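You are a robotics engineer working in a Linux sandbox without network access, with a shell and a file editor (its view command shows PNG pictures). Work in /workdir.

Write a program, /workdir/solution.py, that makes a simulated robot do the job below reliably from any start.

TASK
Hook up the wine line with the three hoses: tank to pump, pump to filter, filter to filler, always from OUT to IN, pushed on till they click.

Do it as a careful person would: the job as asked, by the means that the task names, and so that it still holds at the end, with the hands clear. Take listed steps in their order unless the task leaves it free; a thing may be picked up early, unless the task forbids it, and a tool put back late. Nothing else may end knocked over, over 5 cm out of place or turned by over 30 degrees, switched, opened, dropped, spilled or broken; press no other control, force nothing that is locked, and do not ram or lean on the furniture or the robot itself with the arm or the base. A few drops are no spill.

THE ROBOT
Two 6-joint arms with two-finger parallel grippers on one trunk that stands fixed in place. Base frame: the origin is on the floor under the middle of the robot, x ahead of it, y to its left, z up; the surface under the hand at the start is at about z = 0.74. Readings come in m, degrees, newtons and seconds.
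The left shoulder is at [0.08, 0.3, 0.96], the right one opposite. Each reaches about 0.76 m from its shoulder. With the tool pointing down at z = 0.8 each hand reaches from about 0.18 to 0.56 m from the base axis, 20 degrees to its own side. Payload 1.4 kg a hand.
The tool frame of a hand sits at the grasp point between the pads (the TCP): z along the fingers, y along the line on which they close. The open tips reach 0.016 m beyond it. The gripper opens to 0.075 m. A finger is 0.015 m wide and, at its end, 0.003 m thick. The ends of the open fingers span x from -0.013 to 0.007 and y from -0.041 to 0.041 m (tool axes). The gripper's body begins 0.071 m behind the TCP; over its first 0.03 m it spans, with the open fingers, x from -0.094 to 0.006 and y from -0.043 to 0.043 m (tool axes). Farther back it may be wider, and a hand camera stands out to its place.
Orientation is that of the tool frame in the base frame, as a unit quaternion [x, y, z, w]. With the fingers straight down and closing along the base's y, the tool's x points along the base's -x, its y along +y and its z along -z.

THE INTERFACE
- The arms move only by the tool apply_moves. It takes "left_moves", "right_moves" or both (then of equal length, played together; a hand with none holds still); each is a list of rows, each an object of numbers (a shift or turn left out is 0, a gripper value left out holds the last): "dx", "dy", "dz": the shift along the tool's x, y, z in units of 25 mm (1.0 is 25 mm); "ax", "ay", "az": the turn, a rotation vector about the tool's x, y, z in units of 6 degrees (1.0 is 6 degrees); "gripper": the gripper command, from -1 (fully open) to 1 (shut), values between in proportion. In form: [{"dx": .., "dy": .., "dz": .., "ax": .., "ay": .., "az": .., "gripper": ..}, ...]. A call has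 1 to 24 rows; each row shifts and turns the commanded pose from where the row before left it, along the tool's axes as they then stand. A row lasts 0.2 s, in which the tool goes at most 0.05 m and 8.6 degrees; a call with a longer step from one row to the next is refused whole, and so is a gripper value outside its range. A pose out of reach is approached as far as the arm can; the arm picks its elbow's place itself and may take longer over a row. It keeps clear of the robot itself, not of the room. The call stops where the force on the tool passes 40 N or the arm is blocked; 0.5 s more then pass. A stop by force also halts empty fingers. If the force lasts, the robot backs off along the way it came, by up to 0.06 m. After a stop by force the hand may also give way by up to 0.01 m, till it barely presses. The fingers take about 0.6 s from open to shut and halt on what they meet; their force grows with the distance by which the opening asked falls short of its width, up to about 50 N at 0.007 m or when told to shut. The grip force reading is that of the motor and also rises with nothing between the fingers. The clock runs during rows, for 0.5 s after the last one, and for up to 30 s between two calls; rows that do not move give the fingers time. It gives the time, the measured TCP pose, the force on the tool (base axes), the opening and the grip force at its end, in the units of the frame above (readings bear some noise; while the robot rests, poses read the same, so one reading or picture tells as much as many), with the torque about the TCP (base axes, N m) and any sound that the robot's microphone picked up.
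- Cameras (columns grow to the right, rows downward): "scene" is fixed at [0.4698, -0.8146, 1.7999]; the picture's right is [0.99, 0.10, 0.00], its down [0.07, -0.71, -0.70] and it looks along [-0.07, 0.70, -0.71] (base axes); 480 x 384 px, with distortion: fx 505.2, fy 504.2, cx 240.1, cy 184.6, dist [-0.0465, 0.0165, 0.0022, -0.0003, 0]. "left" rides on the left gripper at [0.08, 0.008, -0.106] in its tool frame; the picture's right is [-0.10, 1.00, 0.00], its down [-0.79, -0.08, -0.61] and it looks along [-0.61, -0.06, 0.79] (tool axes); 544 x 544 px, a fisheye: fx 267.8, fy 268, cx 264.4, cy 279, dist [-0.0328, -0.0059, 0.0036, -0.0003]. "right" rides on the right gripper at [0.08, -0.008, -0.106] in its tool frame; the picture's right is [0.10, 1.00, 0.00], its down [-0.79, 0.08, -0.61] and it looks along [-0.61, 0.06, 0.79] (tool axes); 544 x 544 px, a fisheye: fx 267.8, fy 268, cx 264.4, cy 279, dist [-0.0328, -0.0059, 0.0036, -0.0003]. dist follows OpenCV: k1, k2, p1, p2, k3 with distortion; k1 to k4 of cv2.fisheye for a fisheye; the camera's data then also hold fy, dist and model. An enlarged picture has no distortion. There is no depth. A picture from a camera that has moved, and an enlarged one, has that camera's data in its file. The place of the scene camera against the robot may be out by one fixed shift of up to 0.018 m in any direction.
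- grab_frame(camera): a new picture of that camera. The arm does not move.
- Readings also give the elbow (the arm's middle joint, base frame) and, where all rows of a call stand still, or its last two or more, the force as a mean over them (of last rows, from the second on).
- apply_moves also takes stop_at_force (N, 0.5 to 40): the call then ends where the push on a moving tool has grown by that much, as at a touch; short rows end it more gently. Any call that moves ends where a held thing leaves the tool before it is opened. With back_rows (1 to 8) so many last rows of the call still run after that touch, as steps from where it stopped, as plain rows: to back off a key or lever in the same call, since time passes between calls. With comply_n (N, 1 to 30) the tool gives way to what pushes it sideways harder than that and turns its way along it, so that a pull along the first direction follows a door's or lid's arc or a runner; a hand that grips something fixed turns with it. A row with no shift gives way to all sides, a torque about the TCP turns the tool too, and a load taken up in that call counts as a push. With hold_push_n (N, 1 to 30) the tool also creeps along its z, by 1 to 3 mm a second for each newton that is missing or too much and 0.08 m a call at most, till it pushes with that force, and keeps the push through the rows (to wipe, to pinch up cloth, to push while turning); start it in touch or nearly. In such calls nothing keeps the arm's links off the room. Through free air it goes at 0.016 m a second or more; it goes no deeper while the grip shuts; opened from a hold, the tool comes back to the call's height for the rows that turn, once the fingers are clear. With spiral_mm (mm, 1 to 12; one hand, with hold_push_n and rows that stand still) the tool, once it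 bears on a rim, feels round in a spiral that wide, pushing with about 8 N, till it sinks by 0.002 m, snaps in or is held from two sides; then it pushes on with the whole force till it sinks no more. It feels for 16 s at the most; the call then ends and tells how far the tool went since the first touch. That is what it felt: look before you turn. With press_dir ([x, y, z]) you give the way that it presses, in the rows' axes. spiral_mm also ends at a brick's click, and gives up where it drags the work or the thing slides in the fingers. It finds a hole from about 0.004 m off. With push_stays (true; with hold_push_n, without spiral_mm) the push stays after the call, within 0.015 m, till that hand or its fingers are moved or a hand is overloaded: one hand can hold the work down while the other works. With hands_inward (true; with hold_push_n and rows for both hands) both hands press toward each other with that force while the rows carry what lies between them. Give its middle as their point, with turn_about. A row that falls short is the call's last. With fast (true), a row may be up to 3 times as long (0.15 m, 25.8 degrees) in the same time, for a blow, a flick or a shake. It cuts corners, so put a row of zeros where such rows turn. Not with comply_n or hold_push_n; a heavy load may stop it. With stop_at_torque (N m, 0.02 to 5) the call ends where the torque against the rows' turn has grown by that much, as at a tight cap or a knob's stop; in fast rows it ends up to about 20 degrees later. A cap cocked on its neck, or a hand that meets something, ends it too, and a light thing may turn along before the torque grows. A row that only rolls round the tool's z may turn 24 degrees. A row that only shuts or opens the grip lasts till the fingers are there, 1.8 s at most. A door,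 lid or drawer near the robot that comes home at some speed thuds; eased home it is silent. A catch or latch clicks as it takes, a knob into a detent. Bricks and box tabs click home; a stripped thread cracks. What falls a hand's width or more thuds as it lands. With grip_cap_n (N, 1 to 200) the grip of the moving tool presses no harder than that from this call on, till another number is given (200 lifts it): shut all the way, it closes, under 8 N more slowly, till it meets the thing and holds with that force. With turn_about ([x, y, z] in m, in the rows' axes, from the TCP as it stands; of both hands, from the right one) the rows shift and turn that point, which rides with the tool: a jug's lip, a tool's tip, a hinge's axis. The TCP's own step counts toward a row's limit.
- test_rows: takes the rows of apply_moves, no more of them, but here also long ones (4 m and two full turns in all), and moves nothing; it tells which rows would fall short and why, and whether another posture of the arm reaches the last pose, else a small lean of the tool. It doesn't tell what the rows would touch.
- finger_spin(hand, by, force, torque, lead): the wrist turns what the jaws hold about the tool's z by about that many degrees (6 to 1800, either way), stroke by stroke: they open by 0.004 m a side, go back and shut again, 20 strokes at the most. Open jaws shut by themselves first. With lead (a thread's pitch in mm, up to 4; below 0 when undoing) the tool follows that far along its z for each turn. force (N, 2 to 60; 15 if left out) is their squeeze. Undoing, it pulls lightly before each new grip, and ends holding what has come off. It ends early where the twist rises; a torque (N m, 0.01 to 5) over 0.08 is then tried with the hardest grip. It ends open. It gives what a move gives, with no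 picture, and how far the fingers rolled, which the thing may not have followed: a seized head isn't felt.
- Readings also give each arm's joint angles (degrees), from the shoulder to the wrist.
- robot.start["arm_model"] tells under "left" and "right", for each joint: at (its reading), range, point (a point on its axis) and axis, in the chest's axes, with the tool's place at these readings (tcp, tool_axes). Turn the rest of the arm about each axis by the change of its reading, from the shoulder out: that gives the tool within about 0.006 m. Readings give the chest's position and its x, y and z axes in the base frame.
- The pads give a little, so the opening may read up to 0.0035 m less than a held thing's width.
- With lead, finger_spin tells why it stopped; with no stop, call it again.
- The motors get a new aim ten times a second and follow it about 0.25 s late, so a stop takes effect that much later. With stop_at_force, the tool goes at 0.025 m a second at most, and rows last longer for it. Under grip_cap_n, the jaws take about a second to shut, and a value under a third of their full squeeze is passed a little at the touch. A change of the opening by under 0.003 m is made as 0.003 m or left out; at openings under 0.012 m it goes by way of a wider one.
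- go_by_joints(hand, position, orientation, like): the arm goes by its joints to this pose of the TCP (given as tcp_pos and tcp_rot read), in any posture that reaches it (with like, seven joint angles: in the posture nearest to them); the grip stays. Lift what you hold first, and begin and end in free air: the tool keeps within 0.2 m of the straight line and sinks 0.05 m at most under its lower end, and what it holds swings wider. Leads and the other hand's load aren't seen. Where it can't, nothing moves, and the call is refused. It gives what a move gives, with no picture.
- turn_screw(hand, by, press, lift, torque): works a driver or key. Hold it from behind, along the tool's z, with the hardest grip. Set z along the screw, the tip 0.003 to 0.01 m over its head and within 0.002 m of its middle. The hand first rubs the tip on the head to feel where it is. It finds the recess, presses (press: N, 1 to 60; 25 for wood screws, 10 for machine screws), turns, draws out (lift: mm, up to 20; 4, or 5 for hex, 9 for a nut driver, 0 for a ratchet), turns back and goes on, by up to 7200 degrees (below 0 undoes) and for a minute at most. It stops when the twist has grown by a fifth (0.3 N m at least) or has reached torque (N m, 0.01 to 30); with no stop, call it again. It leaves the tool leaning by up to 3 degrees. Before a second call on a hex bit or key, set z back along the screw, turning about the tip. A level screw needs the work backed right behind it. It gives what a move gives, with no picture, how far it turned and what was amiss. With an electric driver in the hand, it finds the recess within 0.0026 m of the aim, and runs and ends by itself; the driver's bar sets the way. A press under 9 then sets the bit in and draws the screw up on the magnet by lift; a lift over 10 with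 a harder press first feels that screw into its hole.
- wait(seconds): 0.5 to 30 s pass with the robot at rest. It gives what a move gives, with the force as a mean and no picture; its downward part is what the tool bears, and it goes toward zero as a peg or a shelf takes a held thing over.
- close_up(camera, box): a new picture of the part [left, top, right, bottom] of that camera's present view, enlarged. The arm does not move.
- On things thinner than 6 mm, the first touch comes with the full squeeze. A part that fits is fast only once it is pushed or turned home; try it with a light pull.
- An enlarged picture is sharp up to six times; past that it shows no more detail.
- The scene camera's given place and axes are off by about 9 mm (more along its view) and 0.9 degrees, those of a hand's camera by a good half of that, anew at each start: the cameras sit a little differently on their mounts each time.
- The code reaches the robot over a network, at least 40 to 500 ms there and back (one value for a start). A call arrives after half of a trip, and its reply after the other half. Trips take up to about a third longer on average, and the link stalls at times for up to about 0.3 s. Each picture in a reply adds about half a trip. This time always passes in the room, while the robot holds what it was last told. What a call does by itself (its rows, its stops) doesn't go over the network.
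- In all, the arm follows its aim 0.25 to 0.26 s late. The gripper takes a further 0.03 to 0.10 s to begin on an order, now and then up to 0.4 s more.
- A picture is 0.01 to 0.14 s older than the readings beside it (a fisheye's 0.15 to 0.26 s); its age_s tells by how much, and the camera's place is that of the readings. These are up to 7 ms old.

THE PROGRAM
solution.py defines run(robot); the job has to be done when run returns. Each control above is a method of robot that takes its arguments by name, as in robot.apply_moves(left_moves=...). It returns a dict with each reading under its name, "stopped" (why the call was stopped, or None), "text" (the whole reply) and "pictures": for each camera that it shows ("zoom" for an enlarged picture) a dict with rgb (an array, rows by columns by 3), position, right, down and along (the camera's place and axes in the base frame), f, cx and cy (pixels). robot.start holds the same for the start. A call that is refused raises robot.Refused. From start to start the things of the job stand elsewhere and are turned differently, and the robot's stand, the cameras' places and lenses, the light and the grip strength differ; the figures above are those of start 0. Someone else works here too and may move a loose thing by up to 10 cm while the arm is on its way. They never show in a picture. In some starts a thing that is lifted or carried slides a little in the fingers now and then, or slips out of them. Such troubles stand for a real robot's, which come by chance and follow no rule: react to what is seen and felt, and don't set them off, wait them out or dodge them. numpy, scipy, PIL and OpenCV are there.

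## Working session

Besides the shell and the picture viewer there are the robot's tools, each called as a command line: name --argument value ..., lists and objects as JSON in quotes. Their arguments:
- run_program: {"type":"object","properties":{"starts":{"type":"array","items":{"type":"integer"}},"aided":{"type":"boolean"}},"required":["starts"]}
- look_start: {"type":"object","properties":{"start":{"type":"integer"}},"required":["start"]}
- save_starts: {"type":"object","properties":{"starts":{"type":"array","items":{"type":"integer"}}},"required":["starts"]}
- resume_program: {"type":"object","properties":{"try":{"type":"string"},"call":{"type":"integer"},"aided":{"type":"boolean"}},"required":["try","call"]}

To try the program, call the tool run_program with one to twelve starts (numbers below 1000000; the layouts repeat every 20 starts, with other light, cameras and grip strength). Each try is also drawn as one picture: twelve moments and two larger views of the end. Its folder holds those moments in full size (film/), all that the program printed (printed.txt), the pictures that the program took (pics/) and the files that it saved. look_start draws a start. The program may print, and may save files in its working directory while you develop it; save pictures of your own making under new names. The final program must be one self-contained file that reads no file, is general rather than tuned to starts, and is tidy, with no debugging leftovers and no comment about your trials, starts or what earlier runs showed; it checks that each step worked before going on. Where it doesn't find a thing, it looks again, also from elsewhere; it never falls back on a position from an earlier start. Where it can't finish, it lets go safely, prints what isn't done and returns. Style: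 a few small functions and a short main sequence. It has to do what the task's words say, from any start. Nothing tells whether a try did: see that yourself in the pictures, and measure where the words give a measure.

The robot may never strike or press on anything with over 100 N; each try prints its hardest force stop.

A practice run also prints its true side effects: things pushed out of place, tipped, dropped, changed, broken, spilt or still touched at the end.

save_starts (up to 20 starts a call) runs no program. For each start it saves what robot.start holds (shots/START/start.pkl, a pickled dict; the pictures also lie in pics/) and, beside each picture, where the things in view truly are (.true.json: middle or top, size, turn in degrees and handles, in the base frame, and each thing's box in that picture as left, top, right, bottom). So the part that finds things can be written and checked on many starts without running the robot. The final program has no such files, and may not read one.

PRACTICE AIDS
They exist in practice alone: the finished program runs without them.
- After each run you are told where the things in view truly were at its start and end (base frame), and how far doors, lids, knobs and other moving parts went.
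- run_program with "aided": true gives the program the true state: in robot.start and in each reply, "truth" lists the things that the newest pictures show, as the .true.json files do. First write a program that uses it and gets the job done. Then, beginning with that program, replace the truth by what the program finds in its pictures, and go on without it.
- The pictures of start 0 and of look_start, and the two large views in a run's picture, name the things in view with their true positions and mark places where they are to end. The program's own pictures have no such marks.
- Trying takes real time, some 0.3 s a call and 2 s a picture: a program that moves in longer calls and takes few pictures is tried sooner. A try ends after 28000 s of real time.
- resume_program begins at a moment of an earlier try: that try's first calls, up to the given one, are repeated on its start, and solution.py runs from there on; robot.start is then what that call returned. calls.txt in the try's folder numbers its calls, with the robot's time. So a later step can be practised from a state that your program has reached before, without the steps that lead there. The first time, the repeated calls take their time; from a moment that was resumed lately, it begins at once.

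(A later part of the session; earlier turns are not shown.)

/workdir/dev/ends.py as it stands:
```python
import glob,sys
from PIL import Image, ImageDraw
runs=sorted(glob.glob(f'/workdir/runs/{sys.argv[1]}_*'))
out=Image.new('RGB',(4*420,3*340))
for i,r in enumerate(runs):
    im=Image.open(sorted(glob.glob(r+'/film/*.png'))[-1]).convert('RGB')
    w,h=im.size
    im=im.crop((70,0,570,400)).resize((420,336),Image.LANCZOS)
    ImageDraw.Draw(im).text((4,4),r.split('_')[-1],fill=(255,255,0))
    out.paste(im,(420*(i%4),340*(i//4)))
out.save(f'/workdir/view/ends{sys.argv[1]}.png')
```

View /workdir/view/ends040.png

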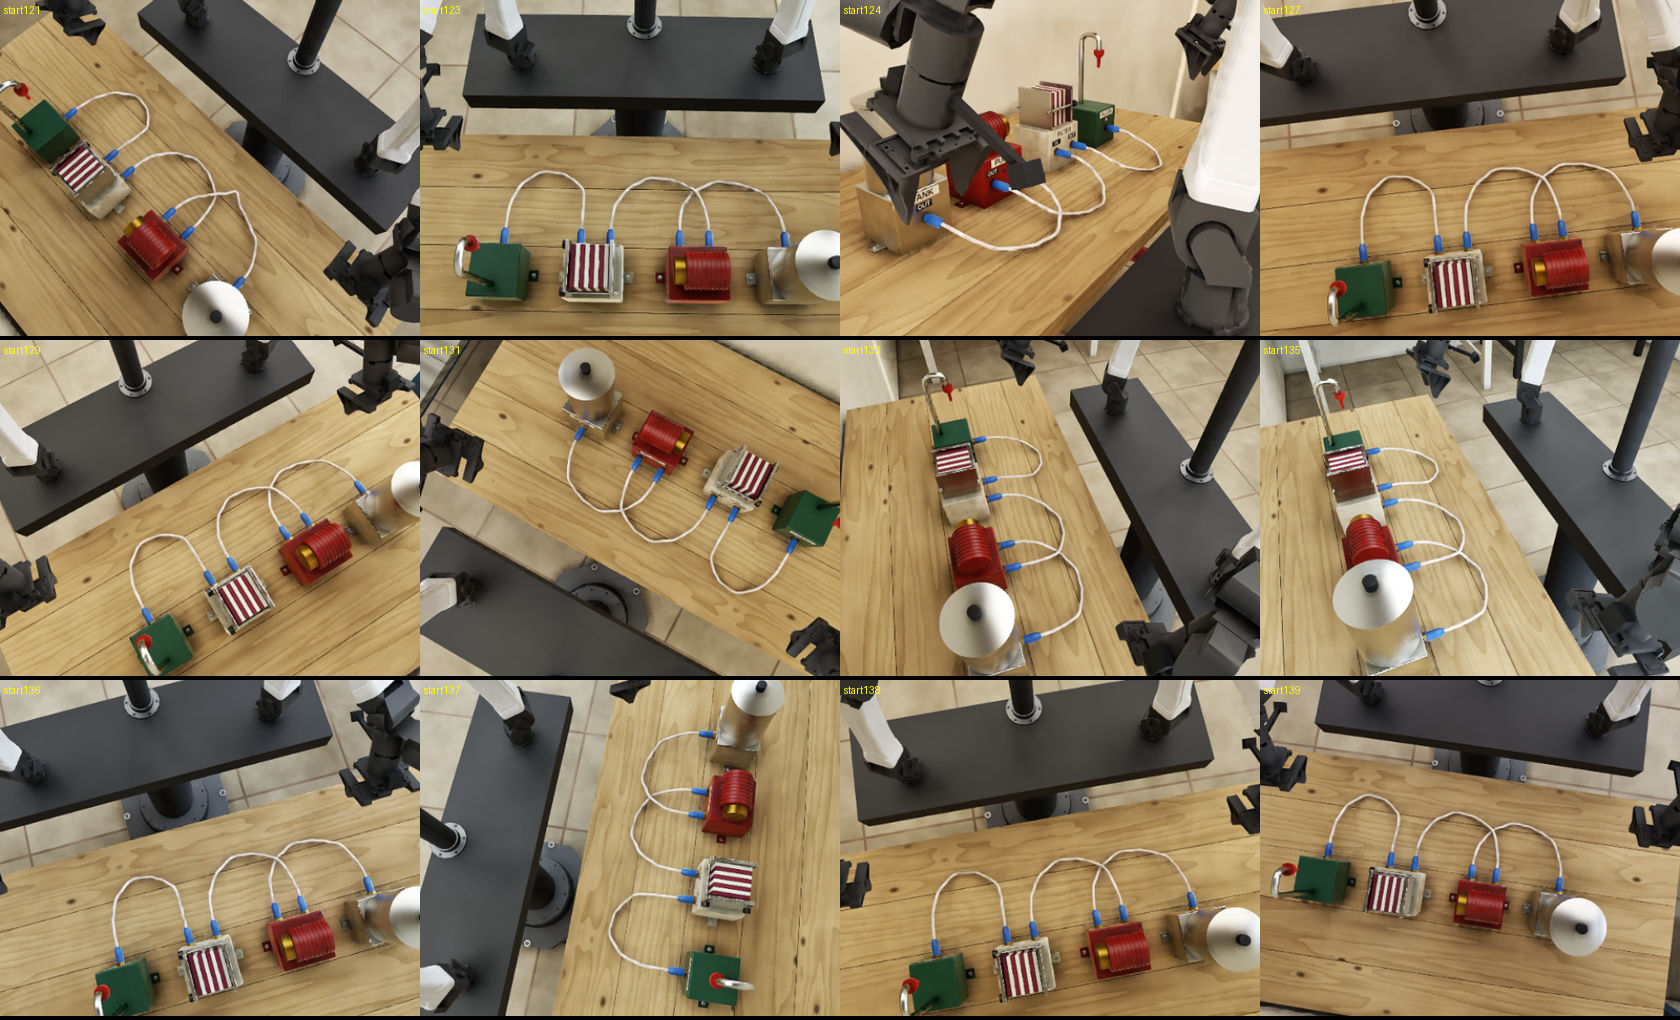

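run_program --starts '[140,142,145,146,148,150,152,154,159,162,168,174]'

```text
start 140: the program ran to its end; ended at 795 s after 475 calls; force stops 0; side effects: none; picture: runs/041_start140/film.png
truly, at the start (base frame, m): wine hose middle [0.351, 0.334, 0.746]; hose coupling middle [0.465, 0.394, 0.749], turned -94.0 degrees; hose coupling middle [0.455, 0.225, 0.749], turned -94.0 degrees; wine hose middle [0.302, 0.107, 0.745]; hose coupling middle [0.371, 0.229, 0.749], turned -67.0 degrees; hose coupling middle [0.439, 0.072, 0.749], turned -67.0 degrees; wine hose middle [0.262, -0.163, 0.745]; hose coupling middle [0.37, -0.073, 0.749], turned -87.0 degrees; hose coupling middle [0.377, -0.243, 0.749], turned -87.0 degrees
truly, at the end (base frame, m): wine hose middle [0.386, 0.314, 0.767]; hose coupling middle [0.485, 0.42, 0.79], turned -90.0 degrees; hose coupling middle [0.485, 0.182, 0.79], turned -90.0 degrees; wine hose middle [0.381, 0.142, 0.769]; hose coupling middle [0.485, 0.248, 0.79], turned -90.0 degrees; hose coupling middle [0.485, 0.028, 0.79], turned -91.0 degrees; wine hose middle [0.377, -0.124, 0.766]; hose coupling middle [0.485, -0.038, 0.79], turned -89.0 degrees; hose coupling middle [0.485, -0.21, 0.79], turned -90.0 degrees
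The line is hooked up.

start 142: the program ran to its end; ended at 894 s after 513 calls; force stops 0; side effects: none; picture: runs/041_start142/film.png
truly, at the start (base frame, m): wine hose middle [0.316, 0.308, 0.747]; hose coupling middle [0.39, 0.426, 0.749], turned -68.0 degrees; hose coupling middle [0.45, 0.27, 0.75], turned -70.0 degrees; wine hose middle [0.369, 0.186, 0.745]; hose coupling middle [0.508, 0.197, 0.749], turned -123.0 degrees; hose coupling middle [0.416, 0.054, 0.749], turned -122.0 degrees; wine hose middle [0.341, -0.097, 0.745]; hose coupling middle [0.481, -0.086, 0.749], turned -123.0 degrees; hose coupling middle [0.389, -0.229, 0.749], turned -123.0 degrees
truly, at the end (base frame, m): wine hose middle [0.433, 0.301, 0.769]; hose coupling middle [0.535, 0.42, 0.79], turned -89.0 degrees; hose coupling middle [0.535, 0.182, 0.79], turned -91.0 degrees; wine hose middle [0.432, 0.141, 0.765]; hose coupling middle [0.535, 0.248, 0.79], turned -90.0 degrees; hose coupling middle [0.535, 0.028, 0.79], turned -91.0 degrees; wine hose middle [0.427, -0.124, 0.766]; hose coupling middle [0.535, -0.038, 0.79], turned -89.0 degrees; hose coupling middle [0.535, -0.21, 0.79], turned -90.0 degrees
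PUMP OUT: the fingers do not get round the coupling
The line is hooked up.

start 145: the program ran to its end; ended at 901 s after 514 calls; force stops 0; side effects: none; picture: runs/041_start145/film.png
truly, at the start (base frame, m): wine hose middle [0.361, 0.178, 0.745]; hose coupling middle [0.425, 0.299, 0.749], turned -63.0 degrees; hose coupling middle [0.501, 0.147, 0.749], turned -63.0 degrees; wine hose middle [0.328, -0.023, 0.745]; hose coupling middle [0.389, 0.093, 0.749], turned -60.0 degrees; hose coupling middle [0.474, -0.055, 0.749], turned -60.0 degrees; wine hose middle [0.261, -0.213, 0.745]; hose coupling middle [0.345, -0.101, 0.749], turned -74.0 degrees; hose coupling middle [0.392, -0.265, 0.749], turned -74.0 degrees
truly, at the end (base frame, m): wine hose middle [0.383, 0.157, 0.771]; hose coupling middle [0.485, 0.27, 0.79], turned -90.0 degrees; hose coupling middle [0.485, 0.032, 0.79], turned -90.0 degrees; wine hose middle [0.383, -0.001, 0.766]; hose coupling middle [0.485, 0.098, 0.79], turned -90.0 degrees; hose coupling middle [0.485, -0.122, 0.79], turned -90.0 degrees; wine hose middle [0.377, -0.274, 0.766]; hose coupling middle [0.485, -0.188, 0.79], turned -90.0 degrees; hose coupling middle [0.485, -0.36, 0.79], turned -90.0 degrees
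The line is hooked up.

start 146: the program ran to its end; ended at 780 s after 508 calls; force stops 0; side effects: none; picture: runs/041_start146/film.png
truly, at the start (base frame, m): wine hose middle [0.284, 0.198, 0.744]; hose coupling middle [0.392, 0.286, 0.749], turned -88.0 degrees; hose coupling middle [0.398, 0.117, 0.749], turned -88.0 degrees; wine hose middle [0.346, 0.102, 0.747]; hose coupling middle [0.487, 0.125, 0.749], turned -117.0 degrees; hose coupling middle [0.402, -0.024, 0.749], turned -117.0 degrees; wine hose middle [0.429, -0.181, 0.745]; hose coupling middle [0.497, -0.058, 0.749], turned -66.0 degrees; hose coupling middle [0.565, -0.214, 0.749], turned -66.0 degrees
truly, at the end (base frame, m): wine hose middle [0.435, 0.201, 0.765]; hose coupling middle [0.535, 0.32, 0.79], turned -90.0 degrees; hose coupling middle [0.535, 0.082, 0.79], turned -90.0 degrees; wine hose middle [0.432, 0.039, 0.766]; hose coupling middle [0.535, 0.148, 0.79], turned -90.0 degrees; hose coupling middle [0.535, -0.072, 0.79], turned -90.0 degrees; wine hose middle [0.427, -0.223, 0.766]; hose coupling middle [0.535, -0.138, 0.79], turned -90.0 degrees; hose coupling middle [0.535, -0.31, 0.79], turned -90.0 degrees
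The line is hooked up.

start 148: the program ran to its end; ended at 965 s after 600 calls; force stops 0; side effects: none; picture: runs/041_start148/film.png
truly, at the start (base frame, m): wine hose middle [0.258, 0.138, 0.745]; hose coupling middle [0.358, 0.235, 0.749], turned -83.0 degrees; hose coupling middle [0.379, 0.066, 0.749], turned -83.0 degrees; wine hose middle [0.317, -0.01, 0.745]; hose coupling middle [0.463, 0.017, 0.749], turned -122.0 degrees; hose coupling middle [0.374, -0.128, 0.749], turned -122.0 degrees; wine hose middle [0.311, -0.367, 0.745]; hose coupling middle [0.354, -0.234, 0.749], turned -55.0 degrees; hose coupling middle [0.452, -0.373, 0.749], turned -55.0 degrees
truly, at the end (base frame, m): wine hose middle [0.385, 0.101, 0.765]; hose coupling middle [0.485, 0.22, 0.79], turned -90.0 degrees; hose coupling middle [0.485, -0.018, 0.79], turned -91.0 degrees; wine hose middle [0.382, -0.071, 0.766]; hose coupling middle [0.485, 0.048, 0.79], turned -90.0 degrees; hose coupling middle [0.485, -0.172, 0.79], turned -90.0 degrees; wine hose middle [0.377, -0.323, 0.766]; hose coupling middle [0.485, -0.238, 0.79], turned -89.0 degrees; hose coupling middle [0.485, -0.41, 0.79], turned -91.0 degrees
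PUMP OUT: the coupling has slid too far in the fingers
FILTER IN: the coupling has slid too far in the fingers
The line is hooked up.

start 150: the program ran to its end; ended at 795 s after 519 calls; force stops 0; side effects: none; picture: runs/041_start150/film.png
truly, at the start (base frame, m): wine hose middle [0.376, 0.166, 0.745]; hose coupling middle [0.455, 0.282, 0.749], turned -71.0 degrees; hose coupling middle [0.509, 0.121, 0.749], turned -71.0 degrees; wine hose middle [0.272, -0.073, 0.745]; hose coupling middle [0.349, 0.042, 0.749], turned -71.0 degrees; hose coupling middle [0.407, -0.118, 0.749], turned -71.0 degrees; wine hose middle [0.248, -0.237, 0.744]; hose coupling middle [0.371, -0.167, 0.749], turned -95.0 degrees; hose coupling middle [0.347, -0.334, 0.749], turned -98.0 degrees
truly, at the end (base frame, m): wine hose middle [0.384, 0.102, 0.769]; hose coupling middle [0.485, 0.22, 0.79], turned -90.0 degrees; hose coupling middle [0.485, -0.018, 0.79], turned -90.0 degrees; wine hose middle [0.383, -0.06, 0.765]; hose coupling middle [0.485, 0.048, 0.79], turned -90.0 degrees; hose coupling middle [0.485, -0.172, 0.79], turned -90.0 degrees; wine hose middle [0.377, -0.323, 0.766]; hose coupling middle [0.485, -0.238, 0.79], turned -90.0 degrees; hose coupling middle [0.485, -0.41, 0.79], turned -90.0 degrees
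The line is hooked up.

start 152: the program ran to its end; ended at 792 s after 513 calls; force stops 0; side effects: none; picture: runs/041_start152/film.png
truly, at the start (base frame, m): wine hose middle [0.353, 0.333, 0.745]; hose coupling middle [0.45, 0.434, 0.749], turned -81.0 degrees; hose coupling middle [0.477, 0.267, 0.749], turned -81.0 degrees; wine hose middle [0.36, 0.048, 0.745]; hose coupling middle [0.498, 0.067, 0.749], turned -119.0 degrees; hose coupling middle [0.415, -0.081, 0.749], turned -119.0 degrees; wine hose middle [0.291, -0.203, 0.745]; hose coupling middle [0.418, -0.145, 0.749], turned -103.0 degrees; hose coupling middle [0.381, -0.311, 0.749], turned -103.0 degrees
truly, at the end (base frame, m): wine hose middle [0.385, 0.251, 0.765]; hose coupling middle [0.485, 0.37, 0.79], turned -90.0 degrees; hose coupling middle [0.485, 0.132, 0.79], turned -90.0 degrees; wine hose middle [0.382, 0.089, 0.767]; hose coupling middle [0.485, 0.198, 0.79], turned -90.0 degrees; hose coupling middle [0.485, -0.022, 0.79], turned -89.0 degrees; wine hose middle [0.377, -0.175, 0.766]; hose coupling middle [0.485, -0.088, 0.79], turned -89.0 degrees; hose coupling middle [0.485, -0.26, 0.79], turned -89.0 degrees
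The line is hooked up.

start 154: the program ran to its end; ended at 976 s after 554 calls; force stops 0; side effects: none; picture: runs/041_start154/film.png
truly, at the start (base frame, m): wine hose middle [0.42, 0.328, 0.745]; hose coupling middle [0.554, 0.367, 0.749], turned -111.0 degrees; hose coupling middle [0.493, 0.208, 0.749], turned -111.0 degrees; wine hose middle [0.375, 0.009, 0.745]; hose coupling middle [0.515, 0.013, 0.749], turned -126.0 degrees; hose coupling middle [0.416, -0.125, 0.749], turned -126.0 degrees; wine hose middle [0.276, -0.295, 0.743]; hose coupling middle [0.378, -0.2, 0.749], turned -84.0 degrees; hose coupling middle [0.396, -0.367, 0.749], turned -84.0 degrees
truly, at the end (base frame, m): wine hose middle [0.434, 0.148, 0.768]; hose coupling middle [0.535, 0.27, 0.79], turned -90.0 degrees; hose coupling middle [0.535, 0.032, 0.79], turned -90.0 degrees; wine hose middle [0.433, -0.009, 0.764]; hose coupling middle [0.535, 0.098, 0.79], turned -91.0 degrees; hose coupling middle [0.535, -0.122, 0.79], turned -90.0 degrees; wine hose middle [0.427, -0.273, 0.766]; hose coupling middle [0.535, -0.188, 0.79], turned -90.0 degrees; hose coupling middle [0.535, -0.36, 0.79], turned -90.0 degrees
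PUMP OUT: the coupling is not where it was
The line is hooked up.

start 159: the program ran to its end; ended at 1071 s after 610 calls; force stops 0; side effects: none; picture: runs/041_start159/film.png
truly, at the start (base frame, m): wine hose middle [0.264, 0.166, 0.745]; hose coupling middle [0.367, 0.261, 0.749], turned -85.0 degrees; hose coupling middle [0.382, 0.091, 0.749], turned -85.0 degrees; wine hose middle [0.312, -0.1, 0.746]; hose coupling middle [0.435, -0.021, 0.749], turned -91.0 degrees; hose coupling middle [0.41, -0.188, 0.751], turned -89.0 degrees; wine hose middle [0.297, -0.258, 0.748]; hose coupling middle [0.429, -0.234, 0.749], turned -121.0 degrees; hose coupling middle [0.358, -0.39, 0.749], turned -122.0 degrees
truly, at the end (base frame, m): wine hose middle [0.385, 0.152, 0.765]; hose coupling middle [0.485, 0.27, 0.79], turned -90.0 degrees; hose coupling middle [0.485, 0.032, 0.79], turned -90.0 degrees; wine hose middle [0.382, -0.012, 0.766]; hose coupling middle [0.485, 0.098, 0.79], turned -90.0 degrees; hose coupling middle [0.485, -0.122, 0.79], turned -90.0 degrees; wine hose middle [0.377, -0.274, 0.766]; hose coupling middle [0.485, -0.188, 0.79], turned -89.0 degrees; hose coupling middle [0.485, -0.36, 0.79], turned -90.0 degrees
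FILTER IN: the coupling slipped out
The line is hooked up.

start 162: the program ran to its end; ended at 829 s after 545 calls; force stops 0; side effects: none; picture: runs/041_start162/film.png
truly, at the start (base frame, m): wine hose middle [0.316, 0.308, 0.747]; hose coupling middle [0.39, 0.426, 0.749], turned -68.0 degrees; hose coupling middle [0.45, 0.27, 0.75], turned -70.0 degrees; wine hose middle [0.369, 0.186, 0.745]; hose coupling middle [0.508, 0.197, 0.749], turned -123.0 degrees; hose coupling middle [0.416, 0.054, 0.749], turned -122.0 degrees; wine hose middle [0.341, -0.097, 0.745]; hose coupling middle [0.481, -0.086, 0.749], turned -123.0 degrees; hose coupling middle [0.389, -0.229, 0.749], turned -123.0 degrees
truly, at the end (base frame, m): wine hose middle [0.435, 0.302, 0.765]; hose coupling middle [0.535, 0.42, 0.79], turned -90.0 degrees; hose coupling middle [0.535, 0.182, 0.79], turned -90.0 degrees; wine hose middle [0.432, 0.141, 0.766]; hose coupling middle [0.535, 0.248, 0.79], turned -90.0 degrees; hose coupling middle [0.535, 0.028, 0.79], turned -92.0 degrees; wine hose middle [0.427, -0.124, 0.766]; hose coupling middle [0.535, -0.038, 0.79], turned -89.0 degrees; hose coupling middle [0.535, -0.21, 0.79], turned -90.0 degrees
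FILTER IN: the coupling has slid too far in the fingers
FILTER OUT: the right hand was stopped: stopped in row 5 (right hand): the held thing left the tool; the commanded pose is now the measured one
The line is hooked up.

start 168: the program ran to its end; ended at 861 s after 485 calls; force stops 0; side effects: none; picture: runs/041_start168/film.png
truly, at the start (base frame, m): wine hose middle [0.258, 0.138, 0.745]; hose coupling middle [0.358, 0.235, 0.749], turned -83.0 degrees; hose coupling middle [0.379, 0.066, 0.749], turned -83.0 degrees; wine hose middle [0.317, -0.01, 0.745]; hose coupling middle [0.463, 0.017, 0.749], turned -122.0 degrees; hose coupling middle [0.374, -0.128, 0.749], turned -122.0 degrees; wine hose middle [0.311, -0.367, 0.745]; hose coupling middle [0.354, -0.234, 0.749], turned -55.0 degrees; hose coupling middle [0.452, -0.373, 0.749], turned -55.0 degrees
truly, at the end (base frame, m): wine hose middle [0.403, 0.118, 0.777]; hose coupling middle [0.485, 0.22, 0.79], turned -90.0 degrees; hose coupling middle [0.484, -0.018, 0.79], turned -92.0 degrees; wine hose middle [0.382, -0.072, 0.766]; hose coupling middle [0.485, 0.048, 0.79], turned -90.0 degrees; hose coupling middle [0.485, -0.172, 0.79], turned -90.0 degrees; wine hose middle [0.377, -0.323, 0.766]; hose coupling middle [0.485, -0.238, 0.79], turned -90.0 degrees; hose coupling middle [0.485, -0.41, 0.79], turned -90.0 degrees
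The line is hooked up.

start 174: the program ran to its end; ended at 801 s after 525 calls; force stops 0; side effects: none; picture: runs/041_start174/film.png
truly, at the start (base frame, m): wine hose middle [0.42, 0.328, 0.745]; hose coupling middle [0.554, 0.367, 0.749], turned -111.0 degrees; hose coupling middle [0.493, 0.208, 0.749], turned -111.0 degrees; wine hose middle [0.375, 0.009, 0.745]; hose coupling middle [0.515, 0.013, 0.749], turned -126.0 degrees; hose coupling middle [0.416, -0.125, 0.749], turned -126.0 degrees; wine hose middle [0.276, -0.295, 0.743]; hose coupling middle [0.378, -0.2, 0.749], turned -84.0 degrees; hose coupling middle [0.396, -0.367, 0.749], turned -84.0 degrees
truly, at the end (base frame, m): wine hose middle [0.434, 0.151, 0.768]; hose coupling middle [0.535, 0.27, 0.79], turned -90.0 degrees; hose coupling middle [0.535, 0.032, 0.79], turned -90.0 degrees; wine hose middle [0.433, -0.01, 0.765]; hose coupling middle [0.535, 0.098, 0.79], turned -90.0 degrees; hose coupling middle [0.535, -0.122, 0.79], turned -90.0 degrees; wine hose middle [0.427, -0.273, 0.766]; hose coupling middle [0.535, -0.188, 0.79], turned -89.0 degrees; hose coupling middle [0.535, -0.36, 0.79], turned -90.0 degrees
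The line is hooked up.
```

```bash
cd /workdir; python3 dev/ends.py 041; md5sum solution.py dev/final_v1.py runs/04[01]_*/solution.py | cut -c1-32 | sort | uniq -c; grep -h -v "^The line is hooked up" runs/04[01]_*/printed.txt | sed 's/^[A-Z]* [A-Z]*: //' | sort | uniq -c; cat runs/041_start168/printed.txt | head
```

```text
     26 79469806d55c9f842501d1bd1d7cf911
      3 the coupling has slid too far in the fingers
      2 the coupling is not where it was
      1 the coupling slipped out
      1 the fingers do not get round the coupling
      1 the right hand was stopped: stopped in row 5 (right hand): the held thing left the tool; the commanded pose is now the measured one
The line is hooked up.
```

View /workdir/view/ends041.png

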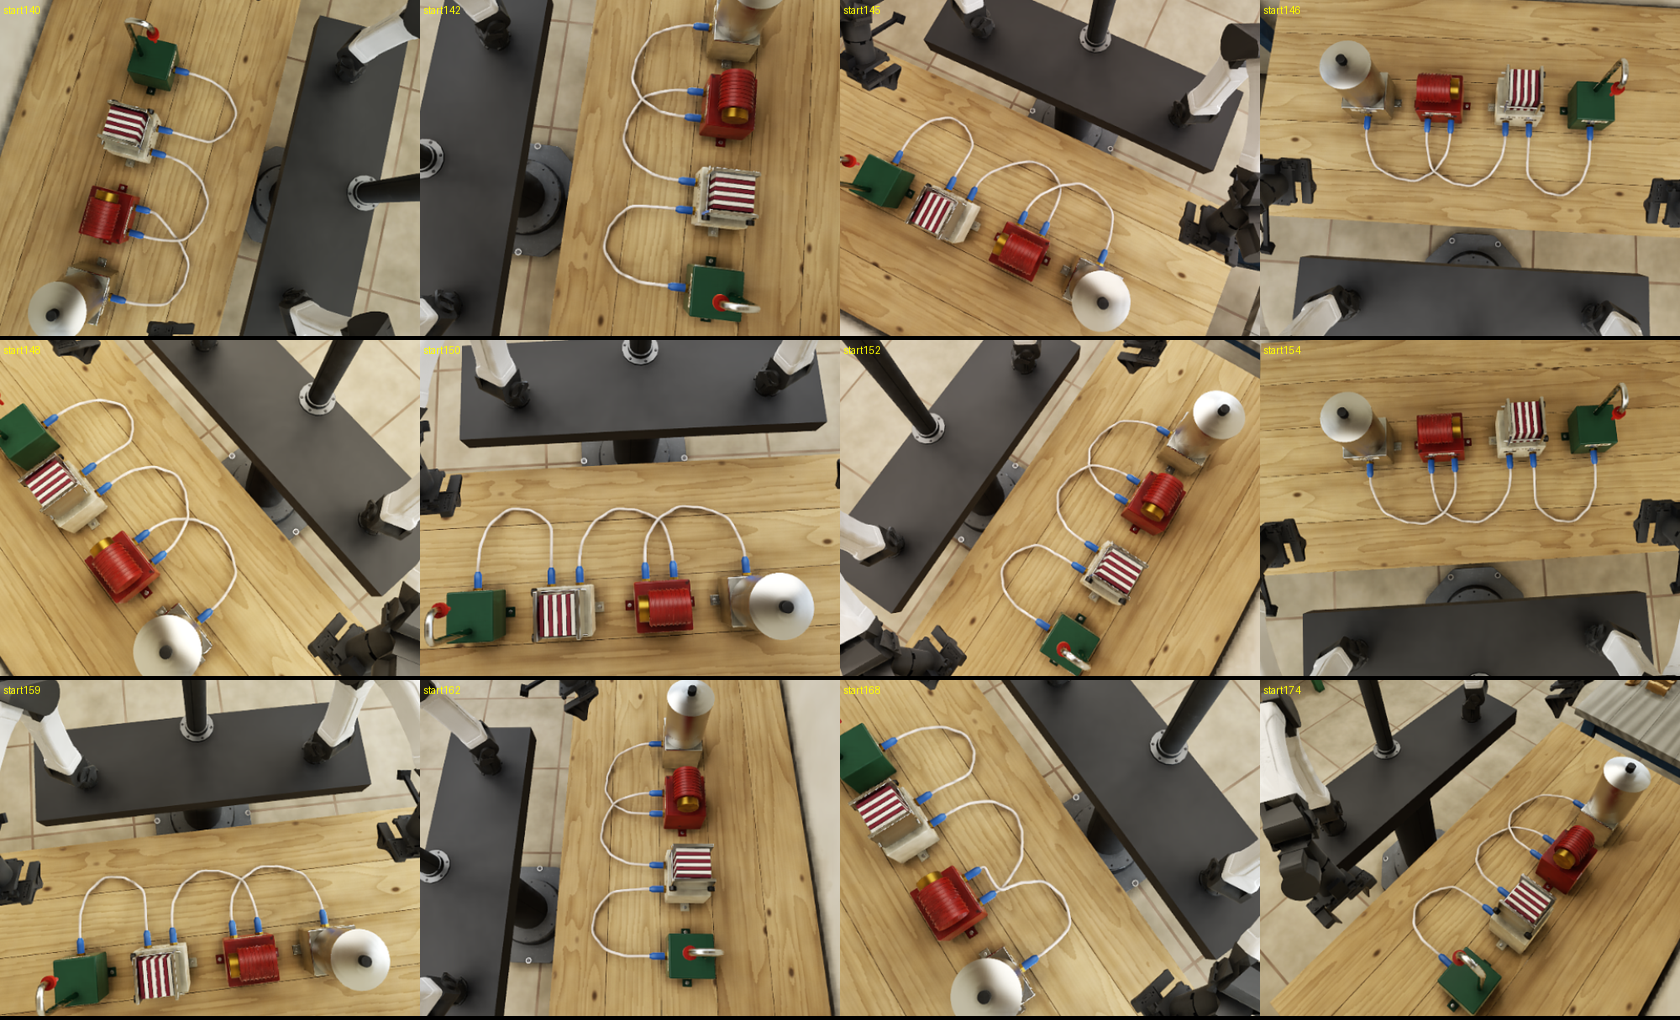

